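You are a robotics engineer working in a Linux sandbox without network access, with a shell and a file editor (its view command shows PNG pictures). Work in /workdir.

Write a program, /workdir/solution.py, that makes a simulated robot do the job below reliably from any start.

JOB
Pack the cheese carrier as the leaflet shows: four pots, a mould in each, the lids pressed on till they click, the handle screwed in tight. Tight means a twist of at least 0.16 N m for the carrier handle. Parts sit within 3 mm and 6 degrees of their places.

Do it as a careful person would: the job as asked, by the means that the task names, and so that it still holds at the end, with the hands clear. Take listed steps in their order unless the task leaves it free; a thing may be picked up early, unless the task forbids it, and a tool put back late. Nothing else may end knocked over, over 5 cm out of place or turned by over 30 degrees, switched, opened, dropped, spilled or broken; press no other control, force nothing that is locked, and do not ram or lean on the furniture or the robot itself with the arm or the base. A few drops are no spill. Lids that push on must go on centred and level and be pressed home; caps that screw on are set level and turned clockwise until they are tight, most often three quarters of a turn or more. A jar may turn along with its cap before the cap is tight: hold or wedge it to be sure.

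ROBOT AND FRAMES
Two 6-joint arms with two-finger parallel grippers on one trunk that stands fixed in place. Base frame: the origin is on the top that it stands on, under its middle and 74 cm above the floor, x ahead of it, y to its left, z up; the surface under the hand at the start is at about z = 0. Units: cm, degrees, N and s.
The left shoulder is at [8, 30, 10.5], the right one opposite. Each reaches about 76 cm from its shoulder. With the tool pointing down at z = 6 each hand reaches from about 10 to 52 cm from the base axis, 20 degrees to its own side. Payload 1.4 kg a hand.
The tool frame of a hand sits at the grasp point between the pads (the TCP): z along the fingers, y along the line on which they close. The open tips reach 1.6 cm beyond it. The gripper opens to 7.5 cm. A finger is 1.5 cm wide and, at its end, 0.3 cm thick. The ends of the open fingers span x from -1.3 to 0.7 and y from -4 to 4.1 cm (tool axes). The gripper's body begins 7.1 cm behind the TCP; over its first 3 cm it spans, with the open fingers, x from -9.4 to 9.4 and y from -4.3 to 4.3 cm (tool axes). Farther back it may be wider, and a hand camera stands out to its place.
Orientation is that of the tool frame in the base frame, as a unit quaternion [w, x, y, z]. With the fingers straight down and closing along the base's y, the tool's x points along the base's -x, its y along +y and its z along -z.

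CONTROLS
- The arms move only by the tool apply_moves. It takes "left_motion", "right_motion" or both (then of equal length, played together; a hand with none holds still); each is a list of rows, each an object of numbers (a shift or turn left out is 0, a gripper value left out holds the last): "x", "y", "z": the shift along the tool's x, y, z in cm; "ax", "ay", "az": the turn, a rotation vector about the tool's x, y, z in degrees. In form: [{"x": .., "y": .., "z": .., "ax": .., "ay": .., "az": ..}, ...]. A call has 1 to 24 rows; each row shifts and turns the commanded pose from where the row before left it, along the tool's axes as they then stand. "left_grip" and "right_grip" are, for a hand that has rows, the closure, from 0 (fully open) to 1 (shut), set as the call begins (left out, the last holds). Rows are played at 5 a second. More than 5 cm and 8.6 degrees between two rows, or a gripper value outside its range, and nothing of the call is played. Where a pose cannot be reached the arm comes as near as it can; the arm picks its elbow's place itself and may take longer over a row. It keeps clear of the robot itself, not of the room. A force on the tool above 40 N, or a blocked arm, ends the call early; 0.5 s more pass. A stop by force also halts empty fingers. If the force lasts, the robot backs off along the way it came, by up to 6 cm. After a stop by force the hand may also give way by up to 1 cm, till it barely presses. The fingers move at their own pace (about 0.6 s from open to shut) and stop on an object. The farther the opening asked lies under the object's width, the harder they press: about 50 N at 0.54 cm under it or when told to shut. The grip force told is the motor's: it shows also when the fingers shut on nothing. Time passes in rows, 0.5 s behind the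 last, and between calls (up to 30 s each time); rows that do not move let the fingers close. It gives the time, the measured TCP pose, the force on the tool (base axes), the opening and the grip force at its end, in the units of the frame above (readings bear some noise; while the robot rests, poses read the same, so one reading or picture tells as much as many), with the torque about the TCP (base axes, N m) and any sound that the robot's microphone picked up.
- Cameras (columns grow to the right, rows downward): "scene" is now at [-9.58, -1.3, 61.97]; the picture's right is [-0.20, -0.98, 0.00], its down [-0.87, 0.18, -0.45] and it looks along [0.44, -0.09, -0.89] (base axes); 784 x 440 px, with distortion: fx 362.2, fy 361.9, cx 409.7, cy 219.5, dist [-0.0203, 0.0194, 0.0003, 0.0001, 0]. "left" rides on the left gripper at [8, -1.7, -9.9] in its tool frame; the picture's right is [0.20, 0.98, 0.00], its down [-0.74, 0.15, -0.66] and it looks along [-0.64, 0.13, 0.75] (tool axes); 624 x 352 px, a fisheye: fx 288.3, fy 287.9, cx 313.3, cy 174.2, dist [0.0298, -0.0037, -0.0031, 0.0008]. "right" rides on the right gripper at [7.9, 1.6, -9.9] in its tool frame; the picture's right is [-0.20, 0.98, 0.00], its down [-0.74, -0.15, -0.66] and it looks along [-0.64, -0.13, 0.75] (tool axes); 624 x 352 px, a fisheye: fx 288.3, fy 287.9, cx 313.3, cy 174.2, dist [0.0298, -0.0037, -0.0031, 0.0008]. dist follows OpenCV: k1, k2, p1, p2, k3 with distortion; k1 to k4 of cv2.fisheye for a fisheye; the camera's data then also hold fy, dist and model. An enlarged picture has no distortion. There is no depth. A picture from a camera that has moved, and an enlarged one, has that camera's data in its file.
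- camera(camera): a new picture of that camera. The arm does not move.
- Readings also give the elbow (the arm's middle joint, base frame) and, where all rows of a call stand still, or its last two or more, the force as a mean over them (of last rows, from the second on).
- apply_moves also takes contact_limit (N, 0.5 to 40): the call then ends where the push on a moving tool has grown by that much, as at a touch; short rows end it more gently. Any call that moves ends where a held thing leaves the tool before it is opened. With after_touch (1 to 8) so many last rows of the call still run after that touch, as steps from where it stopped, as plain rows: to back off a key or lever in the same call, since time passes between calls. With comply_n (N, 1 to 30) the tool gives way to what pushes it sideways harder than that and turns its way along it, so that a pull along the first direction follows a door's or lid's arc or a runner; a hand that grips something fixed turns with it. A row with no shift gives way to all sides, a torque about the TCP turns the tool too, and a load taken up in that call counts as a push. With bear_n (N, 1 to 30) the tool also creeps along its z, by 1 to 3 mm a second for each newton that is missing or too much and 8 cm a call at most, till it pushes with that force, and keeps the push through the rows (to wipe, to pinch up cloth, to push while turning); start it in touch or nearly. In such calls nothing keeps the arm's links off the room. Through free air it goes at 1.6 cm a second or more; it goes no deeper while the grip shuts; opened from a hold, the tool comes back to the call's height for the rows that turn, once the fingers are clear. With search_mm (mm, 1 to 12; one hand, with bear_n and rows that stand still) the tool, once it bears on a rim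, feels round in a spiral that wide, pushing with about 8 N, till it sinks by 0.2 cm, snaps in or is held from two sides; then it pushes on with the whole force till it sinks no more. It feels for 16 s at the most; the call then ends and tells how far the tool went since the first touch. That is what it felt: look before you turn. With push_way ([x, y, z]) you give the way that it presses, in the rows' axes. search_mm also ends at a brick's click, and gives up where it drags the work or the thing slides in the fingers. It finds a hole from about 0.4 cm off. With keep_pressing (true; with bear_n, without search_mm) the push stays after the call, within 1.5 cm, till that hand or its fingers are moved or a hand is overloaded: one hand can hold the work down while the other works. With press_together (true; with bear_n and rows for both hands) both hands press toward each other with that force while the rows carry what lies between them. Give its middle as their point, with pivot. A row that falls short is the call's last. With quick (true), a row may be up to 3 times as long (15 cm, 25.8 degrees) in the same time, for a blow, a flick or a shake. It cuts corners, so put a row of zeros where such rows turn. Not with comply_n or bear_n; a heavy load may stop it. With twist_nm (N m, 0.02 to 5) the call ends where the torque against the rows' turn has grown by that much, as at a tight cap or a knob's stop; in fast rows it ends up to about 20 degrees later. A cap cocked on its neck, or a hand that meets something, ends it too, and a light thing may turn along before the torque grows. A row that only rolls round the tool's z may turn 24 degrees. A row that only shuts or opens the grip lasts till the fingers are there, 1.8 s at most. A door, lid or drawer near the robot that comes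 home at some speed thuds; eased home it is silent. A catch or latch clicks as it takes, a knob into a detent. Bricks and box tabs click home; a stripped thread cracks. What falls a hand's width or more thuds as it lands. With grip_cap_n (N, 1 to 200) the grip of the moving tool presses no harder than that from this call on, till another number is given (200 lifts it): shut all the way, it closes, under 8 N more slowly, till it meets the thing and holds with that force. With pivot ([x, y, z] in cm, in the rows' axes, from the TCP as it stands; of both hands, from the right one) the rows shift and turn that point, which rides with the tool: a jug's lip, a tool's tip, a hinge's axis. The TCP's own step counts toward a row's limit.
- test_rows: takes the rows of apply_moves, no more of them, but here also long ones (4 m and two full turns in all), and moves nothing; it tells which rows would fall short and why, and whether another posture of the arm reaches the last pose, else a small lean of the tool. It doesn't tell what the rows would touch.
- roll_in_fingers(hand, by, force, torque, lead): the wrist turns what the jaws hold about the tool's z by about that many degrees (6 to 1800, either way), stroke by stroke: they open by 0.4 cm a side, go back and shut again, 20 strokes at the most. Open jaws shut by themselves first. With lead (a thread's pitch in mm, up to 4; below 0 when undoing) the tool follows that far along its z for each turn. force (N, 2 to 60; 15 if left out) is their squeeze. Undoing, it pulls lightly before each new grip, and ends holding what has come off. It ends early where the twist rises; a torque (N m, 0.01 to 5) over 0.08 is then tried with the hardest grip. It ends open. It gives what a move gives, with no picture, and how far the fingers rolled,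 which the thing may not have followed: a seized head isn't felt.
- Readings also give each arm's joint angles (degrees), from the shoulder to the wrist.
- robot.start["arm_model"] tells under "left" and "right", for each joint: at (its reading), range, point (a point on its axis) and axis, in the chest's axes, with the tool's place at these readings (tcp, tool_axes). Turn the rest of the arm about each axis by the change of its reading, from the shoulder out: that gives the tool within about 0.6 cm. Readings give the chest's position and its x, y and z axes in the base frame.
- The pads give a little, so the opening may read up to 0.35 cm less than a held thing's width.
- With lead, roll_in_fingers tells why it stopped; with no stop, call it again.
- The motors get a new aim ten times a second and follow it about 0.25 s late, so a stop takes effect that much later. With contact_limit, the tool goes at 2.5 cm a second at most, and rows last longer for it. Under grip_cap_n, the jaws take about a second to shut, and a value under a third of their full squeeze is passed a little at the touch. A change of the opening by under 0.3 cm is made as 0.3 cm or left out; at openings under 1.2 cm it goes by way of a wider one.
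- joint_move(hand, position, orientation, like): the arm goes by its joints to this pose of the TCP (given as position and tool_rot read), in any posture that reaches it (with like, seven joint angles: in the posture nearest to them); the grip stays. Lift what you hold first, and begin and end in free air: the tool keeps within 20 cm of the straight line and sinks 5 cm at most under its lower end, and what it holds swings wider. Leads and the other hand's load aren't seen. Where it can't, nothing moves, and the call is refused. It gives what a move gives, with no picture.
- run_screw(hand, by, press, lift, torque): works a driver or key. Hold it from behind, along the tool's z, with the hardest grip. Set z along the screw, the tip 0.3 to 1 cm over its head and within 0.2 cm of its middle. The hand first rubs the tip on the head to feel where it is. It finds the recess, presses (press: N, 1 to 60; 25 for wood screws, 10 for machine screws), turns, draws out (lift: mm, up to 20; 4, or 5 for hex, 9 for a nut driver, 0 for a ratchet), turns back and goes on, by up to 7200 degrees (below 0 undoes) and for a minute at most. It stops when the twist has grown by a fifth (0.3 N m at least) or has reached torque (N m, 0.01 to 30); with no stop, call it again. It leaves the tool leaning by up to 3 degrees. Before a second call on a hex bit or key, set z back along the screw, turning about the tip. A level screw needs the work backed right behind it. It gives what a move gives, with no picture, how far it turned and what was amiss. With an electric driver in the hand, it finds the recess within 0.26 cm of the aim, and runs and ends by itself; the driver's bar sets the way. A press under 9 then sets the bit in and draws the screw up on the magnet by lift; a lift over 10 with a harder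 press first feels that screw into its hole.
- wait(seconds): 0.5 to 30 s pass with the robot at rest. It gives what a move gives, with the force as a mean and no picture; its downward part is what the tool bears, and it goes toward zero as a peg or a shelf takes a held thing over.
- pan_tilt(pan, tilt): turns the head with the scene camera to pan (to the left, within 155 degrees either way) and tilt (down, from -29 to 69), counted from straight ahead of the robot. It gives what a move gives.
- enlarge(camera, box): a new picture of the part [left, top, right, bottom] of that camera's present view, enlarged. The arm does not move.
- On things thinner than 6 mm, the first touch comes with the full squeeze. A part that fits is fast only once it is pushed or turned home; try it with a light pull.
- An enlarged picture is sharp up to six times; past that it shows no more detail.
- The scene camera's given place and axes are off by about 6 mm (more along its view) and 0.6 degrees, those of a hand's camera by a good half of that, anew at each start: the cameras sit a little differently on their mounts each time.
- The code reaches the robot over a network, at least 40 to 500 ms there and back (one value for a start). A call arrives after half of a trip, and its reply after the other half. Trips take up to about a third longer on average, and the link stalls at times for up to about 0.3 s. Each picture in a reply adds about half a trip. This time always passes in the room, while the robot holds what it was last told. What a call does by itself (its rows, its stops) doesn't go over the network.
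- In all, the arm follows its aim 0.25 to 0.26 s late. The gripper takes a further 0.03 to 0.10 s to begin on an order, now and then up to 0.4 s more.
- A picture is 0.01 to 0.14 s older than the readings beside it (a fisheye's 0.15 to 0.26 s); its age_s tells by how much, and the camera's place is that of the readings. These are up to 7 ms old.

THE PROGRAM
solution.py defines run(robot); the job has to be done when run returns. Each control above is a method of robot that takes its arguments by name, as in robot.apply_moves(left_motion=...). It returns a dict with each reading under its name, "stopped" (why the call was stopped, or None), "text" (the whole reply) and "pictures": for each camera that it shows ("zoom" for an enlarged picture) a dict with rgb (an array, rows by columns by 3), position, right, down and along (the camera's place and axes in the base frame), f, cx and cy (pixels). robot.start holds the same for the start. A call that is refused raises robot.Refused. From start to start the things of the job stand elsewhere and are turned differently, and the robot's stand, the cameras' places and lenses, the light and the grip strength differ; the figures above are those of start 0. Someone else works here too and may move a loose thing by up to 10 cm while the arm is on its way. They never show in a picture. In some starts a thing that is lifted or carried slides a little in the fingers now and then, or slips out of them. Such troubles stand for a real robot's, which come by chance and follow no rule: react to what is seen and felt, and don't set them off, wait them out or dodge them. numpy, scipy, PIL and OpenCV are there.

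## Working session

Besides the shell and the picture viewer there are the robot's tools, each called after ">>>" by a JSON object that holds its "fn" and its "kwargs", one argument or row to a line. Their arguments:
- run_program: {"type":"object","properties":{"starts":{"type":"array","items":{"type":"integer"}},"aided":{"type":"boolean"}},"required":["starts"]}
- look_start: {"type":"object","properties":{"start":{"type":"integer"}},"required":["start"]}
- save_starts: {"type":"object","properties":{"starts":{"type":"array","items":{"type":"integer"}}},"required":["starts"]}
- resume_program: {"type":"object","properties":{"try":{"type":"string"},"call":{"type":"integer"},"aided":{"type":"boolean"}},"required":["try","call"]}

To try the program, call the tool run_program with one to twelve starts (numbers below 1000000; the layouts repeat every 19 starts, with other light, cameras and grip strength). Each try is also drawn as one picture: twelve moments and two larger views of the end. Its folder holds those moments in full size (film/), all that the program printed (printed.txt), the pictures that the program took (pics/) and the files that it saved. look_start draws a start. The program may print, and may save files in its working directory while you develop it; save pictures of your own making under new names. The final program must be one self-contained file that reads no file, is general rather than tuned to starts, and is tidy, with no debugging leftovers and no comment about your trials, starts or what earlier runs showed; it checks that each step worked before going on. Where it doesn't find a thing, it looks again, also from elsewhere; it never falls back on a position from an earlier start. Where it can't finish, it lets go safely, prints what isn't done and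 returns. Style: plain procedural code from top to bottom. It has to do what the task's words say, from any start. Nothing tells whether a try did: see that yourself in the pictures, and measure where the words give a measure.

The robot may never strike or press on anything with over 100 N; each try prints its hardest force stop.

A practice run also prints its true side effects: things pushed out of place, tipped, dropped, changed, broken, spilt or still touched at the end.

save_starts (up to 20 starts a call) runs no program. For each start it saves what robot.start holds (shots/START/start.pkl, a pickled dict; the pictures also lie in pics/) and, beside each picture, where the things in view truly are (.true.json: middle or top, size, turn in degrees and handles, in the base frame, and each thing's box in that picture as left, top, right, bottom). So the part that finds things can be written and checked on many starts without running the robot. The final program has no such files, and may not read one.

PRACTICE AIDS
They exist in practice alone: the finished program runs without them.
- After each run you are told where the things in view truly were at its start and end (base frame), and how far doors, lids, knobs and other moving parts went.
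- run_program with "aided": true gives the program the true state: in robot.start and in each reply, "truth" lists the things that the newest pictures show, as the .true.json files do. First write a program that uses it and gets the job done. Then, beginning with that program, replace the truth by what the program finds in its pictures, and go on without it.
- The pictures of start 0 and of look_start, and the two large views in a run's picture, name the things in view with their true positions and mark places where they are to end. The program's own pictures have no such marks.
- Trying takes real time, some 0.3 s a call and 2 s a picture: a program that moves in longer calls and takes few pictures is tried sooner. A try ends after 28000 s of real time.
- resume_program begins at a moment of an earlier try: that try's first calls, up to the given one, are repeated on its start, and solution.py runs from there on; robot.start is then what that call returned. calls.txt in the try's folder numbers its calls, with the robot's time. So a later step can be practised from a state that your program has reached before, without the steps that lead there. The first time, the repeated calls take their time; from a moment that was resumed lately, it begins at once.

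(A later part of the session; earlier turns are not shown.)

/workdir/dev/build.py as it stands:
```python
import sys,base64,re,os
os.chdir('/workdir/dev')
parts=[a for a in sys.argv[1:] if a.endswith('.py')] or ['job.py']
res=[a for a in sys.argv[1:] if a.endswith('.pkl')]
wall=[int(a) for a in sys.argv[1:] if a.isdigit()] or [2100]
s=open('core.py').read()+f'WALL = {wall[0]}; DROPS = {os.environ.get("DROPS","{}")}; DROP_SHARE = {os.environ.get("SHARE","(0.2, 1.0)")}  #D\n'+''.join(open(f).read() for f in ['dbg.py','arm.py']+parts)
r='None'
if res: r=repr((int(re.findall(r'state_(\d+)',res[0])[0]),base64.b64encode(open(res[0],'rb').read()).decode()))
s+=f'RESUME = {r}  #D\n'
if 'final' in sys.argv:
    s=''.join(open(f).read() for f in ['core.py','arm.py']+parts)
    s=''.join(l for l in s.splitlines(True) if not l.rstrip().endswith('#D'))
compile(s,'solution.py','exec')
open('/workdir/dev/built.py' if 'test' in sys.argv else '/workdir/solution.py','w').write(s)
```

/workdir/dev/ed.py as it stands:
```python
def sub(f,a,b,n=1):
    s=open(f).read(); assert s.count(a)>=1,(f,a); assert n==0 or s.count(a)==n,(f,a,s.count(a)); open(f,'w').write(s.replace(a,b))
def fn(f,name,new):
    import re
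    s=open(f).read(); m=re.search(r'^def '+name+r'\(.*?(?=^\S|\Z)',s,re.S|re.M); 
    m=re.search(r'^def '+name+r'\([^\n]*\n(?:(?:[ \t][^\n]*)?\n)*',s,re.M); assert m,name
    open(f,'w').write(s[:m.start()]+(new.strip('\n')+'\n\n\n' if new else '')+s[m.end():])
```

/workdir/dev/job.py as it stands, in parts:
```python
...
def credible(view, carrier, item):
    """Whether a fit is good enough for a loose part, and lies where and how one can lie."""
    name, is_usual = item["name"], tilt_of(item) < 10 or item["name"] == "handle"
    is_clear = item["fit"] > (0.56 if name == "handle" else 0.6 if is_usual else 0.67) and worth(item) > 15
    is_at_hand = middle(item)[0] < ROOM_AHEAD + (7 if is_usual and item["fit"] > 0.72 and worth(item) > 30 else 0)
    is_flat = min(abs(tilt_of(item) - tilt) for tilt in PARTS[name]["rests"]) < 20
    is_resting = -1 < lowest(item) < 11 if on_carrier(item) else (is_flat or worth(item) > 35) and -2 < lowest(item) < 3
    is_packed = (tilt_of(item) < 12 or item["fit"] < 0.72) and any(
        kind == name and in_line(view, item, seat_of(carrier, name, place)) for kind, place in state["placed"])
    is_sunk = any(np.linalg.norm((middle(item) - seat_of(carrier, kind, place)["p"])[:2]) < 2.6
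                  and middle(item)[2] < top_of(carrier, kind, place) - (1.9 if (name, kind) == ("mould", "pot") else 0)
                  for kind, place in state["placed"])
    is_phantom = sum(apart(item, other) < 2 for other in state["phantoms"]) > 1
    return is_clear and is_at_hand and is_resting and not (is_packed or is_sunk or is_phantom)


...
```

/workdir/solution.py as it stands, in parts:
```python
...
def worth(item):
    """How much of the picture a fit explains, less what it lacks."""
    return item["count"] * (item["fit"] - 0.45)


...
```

```bash
cd /workdir/dev; python - <<'E'
from ed import *
sub('job.py','''    is_clear = item["fit"] > (0.56 if name == "handle" else 0.6 if is_usual else 0.67) and worth(item) > 15
''','''    least_fit = 0.56 if name == "handle" else 0.6 if is_usual or worth(item) > 28 else 0.67
    is_clear = item["fit"] > least_fit and worth(item) > 15
''')
E
python build.py 4200; python lint.py ../solution.py | head; nproc; free -g | head -2
```

```text
unused local a in dbg_alarm
unused local view in dbg_truth
unused globals {'run'}
long lines [47, 815, 1102, 1104, 1148, 1285, 1292]
2
               total        used        free      shared  buff/cache   available
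Mem:               3           0           3           0           0           3
```

>>> {"fn": "run_program", "kwargs": {
  "starts": [211,215,220,209,223,214]
}}

```text
start 211: the program ran to its end; ended at 705 s after 446 calls; force stops 0; side effects: none; picture: runs/016_start211/film.png
truly, at the start (base frame, cm): cheese carrier middle [34.3, -15.4, 1.9], turned -91.0 degrees; cheese pot middle [39.1, 24.1, 3.1], turned -90.0 degrees; cheese mould middle [39.8, -30.9, 3.2], turned -90.0 degrees; cheese pot middle [37.7, 15.6, 3.1], turned 31.0 degrees; cheese mould middle [39.8, -39.3, 3.2], turned -90.0 degrees; cheese pot middle [39.1, 7.3, 3.1], turned -90.0 degrees; cheese mould middle [39.8, -47.7, 3.2], turned -90.0 degrees; cheese pot middle [39.1, -1.1, 3.1], turned -90.0 degrees; cheese mould middle [39.8, -56.1, 3.2], turned -90.0 degrees; cheese lid middle [31.3, -30.9, 1.7], turned -90.0 degrees; cheese lid middle [31.3, -39.3, 1.7], turned -90.0 degrees; cheese lid middle [25.4, -48.0, 1.7], turned 92.0 degrees; cheese lid middle [31.3, -56.1, 1.7], turned -90.0 degrees; carrier handle middle [3.5, -49.6, 1.5], turned -100.0 degrees; blue t-shirt middle [56.9, 21.6, 3.3], its own corners (two of the hem, then the upper outer ends) [[50.4, 21.4, 0.1], [55.8, 21.0, 0.1], [60.5, 11.8, 0.1], [51.6, 28.9, 0.1]], the middle of its top edge [63.6, 20.5, 0.2], 18% lying open; steel tray middle [39.1, 11.5, 0.7], turned -90.0 degrees
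truly, at the end (base frame, cm): cheese carrier middle [34.3, -15.4, 1.9], turned -91.0 degrees; cheese pot middle [30.1, -11.0, 3.9], turned -140.0 degrees; cheese mould middle [38.9, -11.0, 5.2], turned -59.0 degrees; cheese pot middle [38.8, -11.0, 3.9], turned 2.0 degrees; cheese mould middle [38.8, -19.9, 5.2], turned -28.0 degrees; cheese pot middle [30.0, -19.8, 3.9], turned -119.0 degrees; cheese mould middle [30.2, -11.0, 5.2], turned -25.0 degrees; cheese pot middle [38.8, -19.9, 3.9], turned -105.0 degrees; cheese mould middle [30.0, -19.9, 5.2], turned -29.0 degrees; cheese lid middle [38.9, -11.0, 8.5], turned -58.0 degrees; cheese lid middle [38.8, -19.9, 8.5], turned -53.0 degrees; cheese lid middle [30.2, -11.0, 8.5], turned 172.0 degrees; cheese lid middle [30.0, -19.9, 8.5], turned -21.0 degrees; carrier handle middle [34.3, -15.4, 8.3], turned 165.0 degrees; steel tray middle [31.8, -43.5, 0.7], turned -90.0 degrees; steel tray middle [39.1, 11.5, 0.7], turned -90.0 degrees
0.6] T [-0.01, 0.03, 0.05] w 2.83 52.1  
#429 t=681.3 w=1776  right_motion=6 -> [34.4, -15.6, 12.56] F [-1.8, -0.3, 13.1] T [0.09, -0.16, 0.0] w 2.83 52.6  
#430 t=682.6 w=1779  right_motion=3 -> [34.39, -15.59, 12.56] F [-0.4, -0.2, 12.1] T [0.06, -0.13, 0.09] w 2.83 52.2  
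#431 t=683.9 w=1783  right_motion=3 -> [34.37, -15.57, 12.56] F [0.2, -1.1, 12.3] T [0.05, -0.14, 0.12] w 2.83 52.3  
#432 t=685.2 w=1787  right_motion=3 -> [34.38, -15.57, 12.55] F [-0.9, -1.4, 12.7] T [0.05, -0.14, 0.14] w 2.83 51.9  
#433 t=686.5 w=1790  right_motion=3 -> [34.38, -15.57, 12.55] F [-0.8, -0.4, 13.5] T [0.03, -0.19, 0.18] w 2.83 51.9  
#434 t=687.8 w=1793  right_motion=3 -> [34.38, -15.56, 12.54] F [-0.5, -0.8, 14.4] T [0.02, -0.12, 0.18] w 2.83 51.9  
#435 t=689.0 w=1797  right_motion=3 -> [34.39, -15.59, 12.53] F [-1.3, -0.8, 12.9] T [0.0, -0.18, 0.21] w 2.83 52.0  
#436 t=690.3 w=1801  right_motion=3 -> [34.39, -15.59, 12.53] F [-1.1, -0.8, 12.7] T [0.02, -0.19, 0.23] w 2.83 52.3  
#437 t=691.6 w=1806  right_motion=3 -> [34.39, -15.58, 12.53] F [-0.6, -0.1, 13.3] T [-0.03, -0.14, 0.24] w 2.83 51.3  
#438 t=692.9 w=1809  right_motion=3 -> [34.39, -15.59, 12.52] F [-1.4, -0.4, 13.5] T [-0.05, -0.15, 0.25] w 2.83 52.4  
#439 t=694.2 w=1812  right_motion=3 -> [34.38, -15.57, 12.52] F [-1.2, -0.7, 14.0] T [0.05, -0.23, 0.18] w 2.83 52.0  
#440 t=695.5 w=1816  right_motion=3 -> [34.39, -15.57, 12.51] F [-1.4, -0.9, 12.7] T [-0.05, -0.14, 0.31] w 2.83 52.4  
#441 t=696.8 w=1819  right_motion=3 -> [34.36, -15.56, 12.51] F [-0.1, -0.2, 12.6] T [-0.04, -0.16, 0.35] w 2.83 52.1  
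    TIGHTEN [0.   0.05 0.08 0.1  0.14 0.14 0.17 0.19 0.2  0.21 0.14 0.27 0.31] 0.04
#442 t=698.6 w=1825  right_motion=6 -> [34.41, -15.52, 12.62] F [0.3, -0.1, 1.2] T [0.0, -0.06, 0.3] w 2.83 52.0  
#443 t=699.7 w=1827  right_motion=1 right_grip=0.4 grip_cap_n=200 -> [34.44, -15.46, 12.65] F [-0.2, 0.3, 0.9] T [0.01, 0.0, 0.01] w 4.55 0.0  
#444 t=701.2 w=1829  right_motion=4 -> [34.3, -15.63, 15.98] F [0.9, 0.6, -1.3] T [-0.01, 0.0, -0.02] w 4.55 0.2  
    level [0.4  0.03 0.03] skew [ 0.19  0.4  -3.1 ] q [ 26.   7.  88.  72.  81. -33.] at [ 34.68 -15.77   0.37]
    v445 check [ 34.61 -15.64   3.35] [-0.01  0.    1.  ] fit 0.84/111; [ 34.68 -15.66   0.37] [0. 0. 1.] fit 0.72/888
    CHECK handle [-0.06  0.02  0.02] [-0.6   0.13]
SAVED handle 445
#446 t=705.2 w=1836  right_motion=12 right_grip=0.0 -> [24.75, -36.82, 17.03] F [-0.9, 0.4, 0.4] T [0.02, -0.03, -0.01] w 7.49 0.1  
The carrier is packed.

start 215: the program ran to its end; ended at 641 s after 398 calls; force stops 0; side effects: none; picture: runs/016_start215/film.png
truly, at the start (base frame, cm): cheese carrier middle [33.7, 4.4, 1.9], turned -92.0 degrees; cheese pot middle [39.1, 44.1, 3.1], turned -90.0 degrees; cheese mould middle [39.8, -10.9, 3.2], turned -90.0 degrees; cheese pot middle [39.1, 35.7, 3.1], turned -90.0 degrees; cheese mould middle [39.8, -19.3, 3.2], turned -90.0 degrees; cheese pot middle [39.1, 27.3, 3.1], turned -90.0 degrees; cheese mould middle [39.8, -27.7, 3.2], turned -90.0 degrees; cheese pot middle [39.1, 18.9, 3.1], turned -90.0 degrees; cheese mould middle [39.8, -36.1, 3.2], turned -90.0 degrees; cheese lid middle [31.3, -10.9, 1.7], turned -90.0 degrees; cheese lid middle [31.3, -19.3, 1.7], turned -90.0 degrees; cheese lid middle [31.3, -27.7, 1.7], turned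 -90.0 degrees; cheese lid middle [31.3, -36.1, 1.7], turned -90.0 degrees; carrier handle middle [25.0, -38.1, 2.0], turned -21.0 degrees; steel tray middle [39.1, 31.5, 0.7], turned -90.0 degrees; steel tray middle [31.8, -23.5, 0.7], turned -90.0 degrees
truly, at the end (base frame, cm): cheese carrier middle [33.7, 4.4, 1.9], turned -92.0 degrees; cheese pot middle [29.6, 9.0, 3.9], turned -159.0 degrees; cheese mould middle [38.4, 8.6, 5.2], turned -69.0 degrees; cheese pot middle [29.2, 0.2, 3.9], turned -154.0 degrees; cheese mould middle [29.6, 9.1, 5.2], turned -49.0 degrees; cheese pot middle [38.4, 8.6, 3.9], turned -118.0 degrees; cheese mould middle [38.0, 0.0, 5.2], turned -62.0 degrees; cheese pot middle [38.0, -0.1, 3.9], turned -115.0 degrees; cheese mould middle [29.3, 0.2, 5.2], turned -29.0 degrees; cheese lid middle [38.4, 8.6, 8.5], turned -78.0 degrees; cheese lid middle [29.6, 9.1, 8.5], turned -56.0 degrees; cheese lid middle [38.0, 0.0, 8.5], turned -54.0 degrees; cheese lid middle [29.3, 0.2, 8.5], turned -28.0 degrees; carrier handle middle [33.7, 4.4, 8.3], turned -81.0 degrees; steel tray middle [39.1, 31.5, 0.7], turned -90.0 degrees; steel tray middle [31.8, -23.5, 0.7], turned -90.0 degrees
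the amount asked; the commanded pose is now the measured one 
    STROKE 11 True [ 0.08 -0.18 -0.23]
#383 t=616.9 w=1631  right_motion=2 right_grip=0.36 -> [34.2, 3.46, 12.95] F [-0.4, -0.2, -0.6] T [0.01, -0.01, -0.01] w 4.76 0.0  
#384 t=618.2 w=1633  right_motion=3 -> [34.22, 3.41, 12.96] F [-0.8, -0.2, -0.2] T [-0.01, -0.03, 0.0] w 4.76 0.0  
    level [-0.37 -0.51  0.02] skew [-2.48 -5.54 -0.65] q [ 44.  35.  58.  79.  62. -63.] at [34.29  3.66  0.49]
    v385 handle [34.33  3.63  3.4 ] [-0.02 -0.01  1.  ] fit 0.84/121; [34.4   3.58  0.49] [0. 0. 1.] fit 0.57/904
    HANDLE [-0.07  0.05 -0.05] [-0.88 -0.43] 0.84 carrier [34.4   3.58  0.49] 0.0
#386 t=620.8 w=1640  right_motion=1 right_grip=1.0 grip_cap_n=200 -> [34.19, 3.48, 12.98] F [-1.1, -1.7, 0.3] T [0.17, -0.31, -0.02] w 2.83 60.0  
#387 t=623.0 w=1648  right_motion=8 -> [34.25, 3.37, 12.78] F [-2.4, -1.7, 13.7] T [0.13, -0.28, 0.08] w 2.83 59.8  
#388 t=624.3 w=1652  right_motion=3 -> [34.24, 3.38, 12.78] F [-0.8, -1.4, 14.6] T [0.17, -0.15, 0.13] w 2.83 59.8  
#389 t=625.5 w=1656  right_motion=3 -> [34.23, 3.36, 12.76] F [-1.6, -0.5, 14.9] T [-0.06, -0.15, 0.24] w 2.83 59.8  
#390 t=626.8 w=1661  right_motion=3 -> [34.24, 3.35, 12.75] F [-1.5, -0.8, 14.2] T [0.07, -0.21, 0.2] w 2.83 60.4  
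#391 t=628.1 w=1665  right_motion=3 -> [34.24, 3.35, 12.74] F [-1.1, -1.3, 13.7] T [0.04, -0.22, 0.23] w 2.83 60.0  
#392 t=629.3 w=1669  right_motion=3 -> [34.24, 3.34, 12.72] F [-0.9, -1.0, 13.8] T [0.02, -0.08, 0.36] w 2.83 60.3  
#393 t=630.6 w=1673  right_motion=3 -> [34.23, 3.35, 12.68] F [-0.1, -1.5, 14.1] T [0.05, -0.11, 0.39] w 2.83 60.0  
    TIGHTEN [0.   0.08 0.19 0.15 0.18 0.31 0.34] 0.05
#394 t=632.9 w=1680  right_motion=8 -> [34.13, 3.51, 12.88] F [-1.7, -2.9, 0.7] T [0.17, -0.15, 0.32] w 2.83 60.2  
#395 t=633.9 w=1683  right_motion=1 right_grip=0.4 grip_cap_n=200 -> [34.2, 3.7, 12.96] F [-0.3, -0.6, -0.8] T [-0.04, 0.02, 0.06] w 4.53 0.2  
#396 t=635.4 w=1684  right_motion=4 -> [34.43, 3.39, 16.47] F [1.8, 2.3, 2.0] T [0.01, 0.04, -0.04] w 4.53 0.0  
    level [ 0.03  0.18 -0.03] skew [-2.4  -5.4  -0.58] q [ 44.  36.  49.  83.  65. -50.] at [34.55  3.51  0.34]
    v397 check [34.48  3.45  3.41] [-0.01 -0.01  1.  ] fit 0.82/118; [34.5   3.52  0.34] [ 0. -0.  1.] fit 0.65/887
    CHECK handle [-0.02 -0.07  0.11] [-0.81 -0.5 ]
SAVED handle 397
#398 t=640.8 w=1694  right_motion=16 right_grip=0.0 -> [24.89, -36.86, 16.91] F [0.0, 0.8, 0.0] T [-0.01, 0.03, -0.03] w 7.5 0.1  
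The carrier is packed.

start 220: the program ran to its end; ended at 220 s after 129 calls; force stops 0; side effects: none; picture: runs/016_start220/film.png
truly, at the start (base frame, cm): cheese carrier middle [32.7, -5.9, 1.9], turned -91.0 degrees; cheese pot middle [37.8, 33.4, 3.1], turned 29.0 degrees; cheese mould middle [39.8, -20.9, 3.2], turned -90.0 degrees; cheese pot middle [39.1, 25.7, 3.1], turned -90.0 degrees; cheese mould middle [39.8, -29.3, 3.2], turned -90.0 degrees; cheese pot middle [39.1, 17.3, 3.1], turned -90.0 degrees; cheese mould middle [39.8, -37.7, 3.2], turned -90.0 degrees; cheese pot middle [39.1, 8.9, 3.1], turned -90.0 degrees; cheese mould middle [39.8, -46.1, 3.2], turned -90.0 degrees; cheese lid middle [31.3, -20.9, 1.7], turned -90.0 degrees; cheese lid middle [31.3, -29.3, 1.7], turned -90.0 degrees; cheese lid middle [31.3, -37.7, 1.7], turned -90.0 degrees; cheese lid middle [31.3, -46.1, 1.7], turned -90.0 degrees; carrier handle middle [9.8, -46.7, 1.5], turned -100.0 degrees; steel tray middle [39.1, 21.5, 0.7], turned -90.0 degrees; steel tray middle [31.8, -33.5, 0.7], turned -90.0 degrees
truly, at the end (base frame, cm): cheese carrier middle [34.1, -5.9, 1.9], turned -91.0 degrees; cheese pot middle [37.8, 33.4, 3.1], turned 29.0 degrees; cheese mould middle [39.8, -20.9, 3.2], turned -90.0 degrees; cheese pot middle [39.1, 25.7, 3.1], turned -90.0 degrees; cheese mould middle [39.8, -29.3, 3.2], turned -90.0 degrees; cheese pot middle [39.1, 17.3, 3.1], turned -90.0 degrees; cheese mould middle [39.8, -37.7, 3.2], turned -90.0 degrees; cheese pot middle [20.7, -4.1, 2.5], turned -118.0 degrees; cheese mould middle [39.8, -46.1, 3.2], turned -90.0 degrees; cheese lid middle [31.3, -20.9, 1.7], turned -90.0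 degrees; cheese lid middle [31.3, -29.3, 1.7], turned -90.0 degrees; cheese lid middle [31.3, -37.7, 1.7], turned -90.0 degrees; cheese lid middle [31.3, -46.1, 1.7], turned -90.0 degrees; carrier handle middle [9.8, -46.7, 1.5], turned -100.0 degrees; steel tray middle [31.8, -33.5, 0.7], turned -90.0 degrees; steel tray middle [39.1, 21.5, 0.7], turned -90.0 degrees
0.01, 0.04, 0.02] w 5.14 30.8  
#116 t=196.6 w=372  left_motion=1 -> [38.06, -13.95, 10.06] F [0.7, -1.7, 2.7] T [-0.01, 0.09, -0.02] w 5.14 30.1  
    v117 nocarrier [ 36.49 -11.46   4.85] [0.01 0.   1.  ] fit 0.29/89
Trouble: the carrier is no longer where it was seen
SAVED trouble 117
#118 t=200.7 w=383  left_motion=9 -> [17.48, -4.28, 7.96] F [0.7, -2.4, -0.1] T [0.0, -0.02, 0.03] w 5.14 30.6  
    v119 held [16.66 -2.66  4.65] [ 0.16 -0.38  0.91] fit 0.94/48
#120 t=202.1 w=388  left_motion=1 -> [17.91, -5.24, 7.17] F [-0.6, 1.1, -0.1] T [0.07, 0.05, 0.01] w 5.14 30.8  
#121 t=203.4 w=391  left_motion=3 -> [17.87, -5.24, 7.17] F [-0.4, 0.7, -0.4] T [0.03, -0.03, 0.01] w 5.14 30.3  
    mean force [ 0.08 -0.02 -0.14]
#122 t=205.6 w=396  left_motion=5 contact_limit=7 -> [18.6, -6.7, 7.07] F [-0.5, -1.1, 0.1] T [-0.05, 0.01, -0.02] w 5.14 31.0 STOP stopped in row 5 (left hand): the force on the tool changed by as much as was asked; the commanded pose now lies on the row's line, as far along as the tool got 
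#123 t=207.5 w=400  left_motion=6 contact_limit=7 -> [18.39, -6.69, 6.92] F [0.5, 1.3, 4.4] T [0.01, -0.01, 0.01] w 5.14 30.7  
#124 t=209.4 w=404  left_motion=6 contact_limit=7 -> [18.56, -6.83, 7.1] F [0.3, -0.7, -0.6] T [-0.04, 0.0, -0.01] w 5.14 30.4 STOP stopped in row 6 (left hand): the force on the tool changed by as much as was asked; the commanded pose now lies on the row's line, as far along as the tool got 
#125 t=211.4 w=408  left_motion=8 contact_limit=7 -> [18.55, -7.03, 7.1] F [-0.1, -0.3, -1.7] T [-0.06, -0.02, -0.02] w 5.14 30.5 STOP stopped in row 6 (left hand): the force on the tool changed by as much as was asked; the commanded pose now lies on the row's line, as far along as the tool got 
#126 t=213.5 w=411  left_motion=9 contact_limit=7 -> [18.66, -7.38, 7.18] F [0.0, -0.2, -0.3] T [-0.06, -0.02, 0.04] w 5.14 30.4 STOP stopped in row 7 (left hand): the force on the tool changed by as much as was asked; the commanded pose now lies on the row's line, as far along as the tool got 
    put down error [ 0.59 -2.03  1.65]
#127 t=214.6 w=413  left_motion=1 left_grip=0.09 grip_cap_n=200 -> [18.64, -7.27, 7.07] F [0.2, -0.5, 0.0] T [0.0, 0.0, 0.03] w 6.85 0.0  
#128 t=216.2 w=416  left_motion=4 -> [18.2, -5.95, 9.81] F [0.7, -0.6, -0.1] T [-0.01, -0.01, 0.01] w 6.85 0.1  
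#129 t=220.3 w=421  left_motion=17 left_grip=0.0 -> [25.25, 34.93, 16.9] F [-0.8, 0.1, -0.8] T [0.01, -0.01, 0.02] w 7.51 0.1  
Not done: 4 pot, 4 mould, 4 lid, 1 handle

start 209: the program ran to its end; ended at 694 s after 421 calls; force stops 0; side effects: none; picture: runs/016_start209/film.png
truly, at the start (base frame, cm): cheese carrier middle [33.4, -6.1, 1.9], turned -95.0 degrees; cheese pot middle [38.1, 39.3, 3.1], turned -96.0 degrees; cheese mould middle [39.8, -20.9, 3.2], turned -90.0 degrees; cheese pot middle [37.4, 29.5, 3.1], turned -10.0 degrees; cheese mould middle [39.8, -29.3, 3.2], turned -90.0 degrees; cheese pot middle [36.5, 22.6, 3.1], turned -96.0 degrees; cheese mould middle [39.8, -37.7, 3.2], turned -90.0 degrees; cheese pot middle [35.7, 14.3, 3.1], turned -96.0 degrees; cheese mould middle [39.8, -46.1, 3.2], turned -90.0 degrees; cheese lid middle [31.3, -20.9, 1.7], turned -90.0 degrees; cheese lid middle [31.3, -29.3, 1.7], turned -90.0 degrees; cheese lid middle [31.3, -37.7, 1.7], turned -90.0 degrees; cheese lid middle [31.3, -46.0, 1.7], turned -90.0 degrees; carrier handle middle [24.8, -45.3, 2.0], turned 51.0 degrees; steel tray middle [36.9, 26.8, 0.7], turned -96.0 degrees; steel tray middle [31.8, -33.5, 0.7], turned -90.0 degrees
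truly, at the end (base frame, cm): cheese carrier middle [33.4, -6.1, 1.9], turned -95.0 degrees; cheese pot middle [29.5, -1.2, 3.9], turned -165.0 degrees; cheese mould middle [38.3, -2.0, 5.2], turned -64.0 degrees; cheese pot middle [38.2, -2.1, 3.9], turned -104.0 degrees; cheese mould middle [29.6, -1.1, 5.2], turned -44.0 degrees; cheese pot middle [28.7, -10.0, 3.9], turned -143.0 degrees; cheese mould middle [37.5, -10.7, 5.2], turned -48.0 degrees; cheese pot middle [37.5, -10.8, 3.9], turned -122.0 degrees; cheese mould middle [28.8, -10.1, 5.2], turned -26.0 degrees; cheese lid middle [38.3, -2.0, 8.5], turned -69.0 degrees; cheese lid middle [29.6, -1.1, 8.5], turned -43.0 degrees; cheese lid middle [37.5, -10.7, 8.5], turned -44.0 degrees; cheese lid middle [28.8, -10.1, 8.5], turned -20.0 degrees; carrier handle middle [33.4, -6.1, 8.3], turned -96.0 degrees; steel tray middle [31.8, -33.5, 0.7], turned -90.0 degrees; steel tray middle [36.9, 26.8, 0.7], turned -96.0 degrees
3.04] [-0.01 -0.02  1.  ] fit 0.75/118; [33.78 -6.61  0.05] [0. 0. 1.] fit 0.57/1003
    HANDLE [-0.02 -0.02  0.03] [-0.68 -0.94] 0.75 carrier [33.78 -6.61  0.05] -2.5
#405 t=669.4 w=1860  right_motion=1 right_grip=1.0 grip_cap_n=200 -> [33.66, -6.67, 12.67] F [-0.2, -0.7, 0.0] T [0.01, -0.03, 0.02] w 2.83 49.7  
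#406 t=671.4 w=1865  right_motion=6 -> [33.71, -6.76, 12.56] F [0.4, 0.3, 14.3] T [-0.09, 0.09, -0.03] w 2.83 49.8  
#407 t=672.7 w=1868  right_motion=3 -> [33.71, -6.74, 12.56] F [-1.3, -0.8, 13.3] T [0.04, -0.16, 0.14] w 2.83 50.2  
#408 t=674.0 w=1873  right_motion=3 -> [33.69, -6.71, 12.56] F [-0.1, -0.4, 14.0] T [0.12, -0.17, 0.18] w 2.83 50.0  
#409 t=675.3 w=1876  right_motion=3 -> [33.7, -6.75, 12.55] F [1.0, -0.3, 14.6] T [0.02, 0.09, 0.17] w 2.83 50.2  
#410 t=676.6 w=1880  right_motion=3 -> [33.72, -6.77, 12.56] F [0.5, -0.1, 14.5] T [0.0, -0.04, 0.17] w 2.83 49.7  
#411 t=677.9 w=1884  right_motion=3 -> [33.7, -6.74, 12.55] F [-0.7, -0.3, 12.6] T [0.1, -0.16, 0.26] w 2.83 49.8  
#412 t=679.2 w=1888  right_motion=3 -> [33.73, -6.79, 12.54] F [0.3, -1.6, 15.0] T [0.03, 0.03, 0.21] w 2.83 49.9  
#413 t=680.6 w=1893  right_motion=3 -> [33.72, -6.79, 12.53] F [-0.3, -1.4, 14.7] T [-0.06, 0.07, 0.23] w 2.83 49.8  
#414 t=681.9 w=1897  right_motion=3 -> [33.69, -6.77, 12.54] F [1.0, -0.5, 15.1] T [-0.08, 0.02, 0.26] w 2.83 50.2  
#415 t=683.2 w=1901  right_motion=3 -> [33.73, -6.79, 12.52] F [-1.3, -1.2, 13.4] T [0.06, -0.15, 0.33] w 2.83 50.1  
#416 t=684.5 w=1906  right_motion=3 -> [33.7, -6.79, 12.5] F [0.1, 0.7, 14.3] T [-0.03, -0.02, 0.32] w 2.83 50.0  
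    TIGHTEN [0.   0.1  0.14 0.12 0.12 0.22 0.16 0.18 0.22 0.29 0.28] 0.04
#417 t=686.4 w=1912  right_motion=6 -> [33.73, -6.76, 12.59] F [-1.3, -1.6, 0.6] T [0.07, -0.26, 0.33] w 2.83 49.6  
#418 t=687.5 w=1915  right_motion=1 right_grip=0.4 grip_cap_n=200 -> [33.74, -6.57, 12.55] F [0.6, 0.4, -0.2] T [-0.01, 0.02, 0.02] w 4.54 0.1  
#419 t=689.1 w=1917  right_motion=4 -> [33.67, -6.99, 16.05] F [-0.3, -0.2, 0.0] T [0.03, -0.01, 0.02] w 4.54 0.1  
    level [0.32 0.09 0.02] skew [-3.38 -3.03 -0.97] q [ 38.  20.  71.  80.  77. -40.] at [33.92 -6.75  0.02]
    v420 check [33.84 -6.75  3.12] [-0.01 -0.02  1.  ] fit 0.85/111; [33.9  -6.66  0.02] [-0. -0.  1.] fit 0.63/1037
    CHECK handle [-0.05 -0.08  0.14] [-0.66 -1.02]
SAVED handle 420
#421 t=694.4 w=1927  right_motion=14 right_grip=0.0 -> [24.76, -36.62, 16.94] F [-0.2, 1.2, 0.4] T [0.02, -0.02, -0.02] w 7.5 0.0  
The carrier is packed.

start 223: the program ran to its end; ended at 607 s after 395 calls; force stops 0; side effects: none; picture: runs/016_start223/film.png
truly, at the start (base frame, cm): cheese carrier middle [34.0, 4.4, 1.9], turned -90.0 degrees; cheese pot middle [39.1, 44.1, 3.1], turned -90.0 degrees; cheese mould middle [39.8, -10.9, 3.2], turned -90.0 degrees; cheese pot middle [39.1, 35.7, 3.1], turned -90.0 degrees; cheese mould middle [39.8, -19.3, 3.2], turned -90.0 degrees; cheese pot middle [38.2, 26.3, 3.1], turned 103.0 degrees; cheese mould middle [39.8, -27.7, 3.2], turned -90.0 degrees; cheese pot middle [39.1, 18.9, 3.1], turned -90.0 degrees; cheese mould middle [39.8, -36.1, 3.2], turned -90.0 degrees; cheese lid middle [31.3, -10.9, 1.7], turned -90.0 degrees; cheese lid middle [31.3, -19.3, 1.7], turned -90.0 degrees; cheese lid middle [32.7, -28.3, 1.7], turned 174.0 degrees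; cheese lid middle [31.3, -36.1, 1.7], turned -90.0 degrees; carrier handle middle [17.8, -25.4, 1.8], turned -122.0 degrees; steel tray middle [39.1, 31.5, 0.7], turned -90.0 degrees; steel tray middle [31.8, -23.5, 0.7], turned -90.0 degrees
truly, at the end (base frame, cm): cheese carrier middle [34.0, 4.4, 1.9], turned -90.0 degrees; cheese pot middle [29.6, 8.9, 3.9], turned -153.0 degrees; cheese mould middle [38.5, 8.8, 5.2], turned -71.0 degrees; cheese pot middle [29.6, 0.1, 3.9], turned -151.0 degrees; cheese mould middle [29.7, 8.9, 5.2], turned -49.0 degrees; cheese pot middle [38.4, 8.8, 3.9], turned 77.0 degrees; cheese mould middle [38.5, 0.0, 5.2], turned -51.0 degrees; cheese pot middle [38.4, 0.0, 3.9], turned -99.0 degrees; cheese mould middle [29.7, 0.1, 5.2], turned -25.0 degrees; cheese lid middle [38.5, 8.8, 8.5], turned -78.0 degrees; cheese lid middle [29.7, 8.9, 8.5], turned -54.0 degrees; cheese lid middle [38.5, 0.0, 8.5], turned -148.0 degrees; cheese lid middle [29.7, 0.1, 8.5], turned -25.0 degrees; carrier handle middle [34.0, 4.4, 8.3], turned -70.0 degrees; steel tray middle [31.8, -23.5, 0.7], turned -90.0 degrees; steel tray middle [39.1, 31.5, 0.7], turned -90.0 degrees
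, 4.07, 12.89] F [-1.8, -2.3, 13.1] T [0.15, -0.25, 0.22] w 2.83 58.2  
#378 t=582.6 w=1568  right_motion=3 -> [34.03, 4.07, 12.88] F [-2.6, -1.9, 13.2] T [0.13, -0.23, 0.17] w 2.83 57.8  
#379 t=583.9 w=1571  right_motion=3 -> [34.04, 4.07, 12.89] F [-1.8, -1.7, 13.6] T [0.19, -0.22, 0.23] w 2.83 58.3  
#380 t=585.1 w=1575  right_motion=3 -> [34.02, 4.08, 12.89] F [0.0, -0.8, 13.9] T [-0.09, -0.1, 0.21] w 2.83 58.0  
#381 t=586.3 w=1580  right_motion=3 -> [34.01, 4.1, 12.88] F [-1.3, -1.1, 13.2] T [-0.07, -0.01, 0.21] w 2.83 58.0  
#382 t=587.5 w=1584  right_motion=3 -> [34.02, 4.1, 12.88] F [0.4, -0.4, 13.6] T [-0.08, -0.04, 0.22] w 2.83 57.7  
#383 t=588.8 w=1588  right_motion=3 -> [34.03, 4.11, 12.87] F [-1.4, -2.8, 13.8] T [0.12, -0.25, 0.27] w 2.83 57.6  
#384 t=590.0 w=1591  right_motion=3 -> [34.02, 4.13, 12.87] F [-0.8, -1.5, 13.2] T [0.1, -0.25, 0.24] w 2.83 58.0  
#385 t=591.2 w=1595  right_motion=3 -> [34.03, 4.13, 12.85] F [-0.7, -0.5, 14.1] T [-0.08, -0.03, 0.33] w 2.83 58.3  
#386 t=592.4 w=1599  right_motion=3 -> [34.04, 4.14, 12.83] F [-0.8, -1.9, 12.9] T [0.05, -0.16, 0.33] w 2.83 58.0  
#387 t=593.6 w=1603  right_motion=3 -> [33.94, 4.24, 12.83] F [-1.0, -1.3, 13.2] T [0.1, -0.26, 0.33] w 2.83 58.2  
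#388 t=594.9 w=1607  right_motion=3 -> [34.06, 4.17, 12.8] F [-0.6, -1.3, 13.9] T [-0.06, -0.07, 0.2] w 2.83 58.4  
#389 t=596.1 w=1611  right_motion=3 -> [34.07, 4.17, 12.8] F [-1.6, -2.1, 13.4] T [0.03, -0.2, 0.31] w 2.83 57.8  
#390 t=597.3 w=1615  right_motion=3 -> [34.08, 4.2, 12.79] F [-0.9, -1.9, 13.2] T [0.04, -0.15, 0.37] w 2.83 57.9  
    TIGHTEN [0.   0.08 0.15 0.11 0.17 0.14 0.14 0.15 0.21 0.17 0.27 0.27 0.27 0.14 0.24 0.3 ] 0.06
#391 t=599.5 w=1623  right_motion=8 -> [34.07, 4.25, 12.99] F [-0.9, -0.7, 1.0] T [0.1, -0.09, 0.34] w 2.83 58.3  
#392 t=600.5 w=1625  right_motion=1 right_grip=0.4 grip_cap_n=200 -> [34.23, 4.47, 12.82] F [0.8, 1.4, 0.4] T [-0.04, 0.04, 0.05] w 4.54 0.0  
#393 t=602.0 w=1627  right_motion=4 -> [34.04, 4.12, 16.42] F [-0.2, -0.8, -0.5] T [0.05, 0.0, 0.01] w 4.54 0.1  
    level [0.26 0.35 0.01] skew [-0.07 -0.43 -3.44] q [ 49.  35.  50.  78.  79. -27.] at [34.46  3.95  0.66]
    v394 check [34.34  4.04  3.6 ] [-0.02 -0.    1.  ] fit 0.87/114; [34.36  4.03  0.65] [0. 0. 1.] fit 0.76/909
    CHECK handle [-0.02  0.01 -0.01] [-0.99 -0.12]
SAVED handle 394
#395 t=606.5 w=1635  right_motion=15 right_grip=0.0 -> [24.6, -36.84, 17.37] F [0.2, 0.1, -0.5] T [0.01, 0.01, -0.02] w 7.5 0.0  
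The carrier is packed.

start 214: the program ran to its end; ended at 698 s after 425 calls; force stops 0; side effects: none; picture: runs/016_start214/film.png
truly, at the start (base frame, cm): cheese carrier middle [32.3, -1.0, 1.9], turned -90.0 degrees; cheese pot middle [39.1, 39.1, 3.1], turned -90.0 degrees; cheese mould middle [39.8, -15.9, 3.2], turned -90.0 degrees; cheese pot middle [39.1, 30.7, 3.1], turned -90.0 degrees; cheese mould middle [39.8, -24.3, 3.2], turned -90.0 degrees; cheese pot middle [39.1, 22.3, 3.1], turned -90.0 degrees; cheese mould middle [39.8, -32.7, 3.2], turned -90.0 degrees; cheese pot middle [39.1, 13.9, 3.1], turned -90.0 degrees; cheese mould middle [39.8, -41.1, 3.2], turned -90.0 degrees; cheese lid middle [31.3, -15.9, 1.7], turned -90.0 degrees; cheese lid middle [31.3, -24.3, 1.7], turned -90.0 degrees; cheese lid middle [31.3, -32.7, 1.7], turned -90.0 degrees; cheese lid middle [31.3, -41.1, 1.7], turned -90.0 degrees; carrier handle middle [22.7, -38.2, 2.1], turned 100.0 degrees; steel tray middle [39.1, 26.5, 0.7], turned -90.0 degrees; steel tray middle [31.8, -28.5, 0.7], turned -90.0 degrees
truly, at the end (base frame, cm): cheese carrier middle [32.3, -1.0, 1.9], turned -90.0 degrees; cheese pot middle [27.9, 3.4, 3.9], turned -146.0 degrees; cheese mould middle [36.8, 3.4, 5.2], turned -67.0 degrees; cheese pot middle [36.8, 3.4, 3.9], turned -130.0 degrees; cheese mould middle [28.0, 3.5, 5.2], turned -44.0 degrees; cheese pot middle [28.0, -5.3, 3.9], turned -134.0 degrees; cheese mould middle [36.8, -5.3, 5.2], turned -47.0 degrees; cheese pot middle [36.8, -5.3, 3.9], turned -113.0 degrees; cheese mould middle [28.0, -5.3, 5.2], turned -25.0 degrees; cheese lid middle [36.8, 3.4, 8.5], turned -72.0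 degrees; cheese lid middle [28.0, 3.5, 8.5], turned -47.0 degrees; cheese lid middle [36.8, -5.3, 8.5], turned -45.0 degrees; cheese lid middle [28.0, -5.3, 8.5], turned -18.0 degrees; carrier handle middle [32.3, -1.0, 8.3], turned -102.0 degrees; steel tray middle [31.8, -28.5, 0.7], turned -90.0 degrees; steel tray middle [39.1, 26.5, 0.7], turned -90.0 degrees
 -0.02] w 2.85 50.5  
#409 t=673.6 w=1637  right_motion=3 -> [32.63, -0.87, 12.73] F [-0.4, 0.3, 14.5] T [0.0, -0.09, 0.13] w 2.85 50.0  
#410 t=674.9 w=1641  right_motion=3 -> [32.63, -0.88, 12.73] F [-0.9, 0.6, 13.8] T [0.06, -0.11, 0.13] w 2.85 49.9  
#411 t=676.2 w=1645  right_motion=3 -> [32.62, -0.88, 12.72] F [-0.8, 0.7, 14.4] T [0.01, -0.1, 0.21] w 2.85 50.1  
#412 t=677.6 w=1649  right_motion=3 -> [32.61, -0.88, 12.72] F [-0.3, -0.9, 13.2] T [0.12, -0.14, 0.22] w 2.85 49.8  
#413 t=678.9 w=1653  right_motion=3 -> [32.61, -0.89, 12.72] F [0.7, -1.1, 12.6] T [0.1, -0.16, 0.19] w 2.85 50.2  
#414 t=680.2 w=1657  right_motion=3 -> [32.61, -0.9, 12.72] F [-0.4, -1.1, 13.4] T [0.1, -0.21, 0.19] w 2.85 49.8  
#415 t=681.5 w=1661  right_motion=3 -> [32.61, -0.9, 12.72] F [-0.8, -1.9, 13.7] T [0.12, -0.22, 0.19] w 2.85 50.0  
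#416 t=682.8 w=1665  right_motion=3 -> [32.61, -0.91, 12.71] F [-1.0, -1.7, 13.7] T [0.09, -0.24, 0.23] w 2.85 50.3  
#417 t=684.1 w=1669  right_motion=3 -> [32.61, -0.89, 12.7] F [-1.3, -1.7, 13.1] T [0.13, -0.29, 0.28] w 2.85 50.0  
#418 t=685.4 w=1673  right_motion=3 -> [32.61, -0.85, 12.7] F [-1.8, -1.3, 13.4] T [0.11, -0.33, 0.31] w 2.85 50.3  
#419 t=686.8 w=1677  right_motion=3 -> [32.61, -0.83, 12.7] F [-1.9, -1.0, 12.7] T [0.06, -0.28, 0.4] w 2.85 50.4  
#420 t=688.1 w=1681  right_motion=3 -> [32.61, -0.82, 12.69] F [-1.7, -2.3, 12.5] T [0.1, -0.27, 0.46] w 2.85 50.0  
    TIGHTEN [0.   0.08 0.08 0.16 0.17 0.14 0.14 0.14 0.18 0.23 0.26 0.35 0.41] 0.05
#421 t=690.2 w=1689  right_motion=7 -> [32.69, -0.83, 12.84] F [-2.3, -2.1, -0.3] T [0.13, -0.39, 0.38] w 2.85 49.7  
#422 t=691.7 w=1693  right_motion=1 right_grip=0.39 grip_cap_n=200 -> [32.65, -0.81, 12.86] F [-0.3, 0.8, 0.2] T [0.0, 0.0, -0.01] w 4.55 0.1  {'right hand out of reach, approached as far as the arm can': "row 1 (row 1: the arm can't take that pose from this posture; short by 0.0 cm and 3.0 degrees)"}
#423 t=693.2 w=1694  right_motion=4 -> [32.75, -1.03, 16.52] F [-0.9, -0.2, -0.3] T [-0.03, -0.01, -0.01] w 4.55 0.1  
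    level [ 0.13  0.35 -0.02] skew [-0.17 -1.81  0.26] q [ 46.  27.  61.  81.  79. -40.] at [32.9  -0.83  0.35]
    v424 check [32.78 -0.83  3.38] [-0.01 -0.01  1.  ] fit 0.84/107; [32.81 -0.8   0.35] [-0. -0.  1.] fit 0.75/971
    CHECK handle [-0.02 -0.03  0.06] [-0.77 -0.64]
SAVED handle 424
#425 t=698.0 w=1702  right_motion=15 right_grip=0.0 -> [24.82, -36.79, 16.66] F [-0.2, -0.4, -0.8] T [0.0, -0.02, -0.02] w 7.51 0.0  
The carrier is packed.
```

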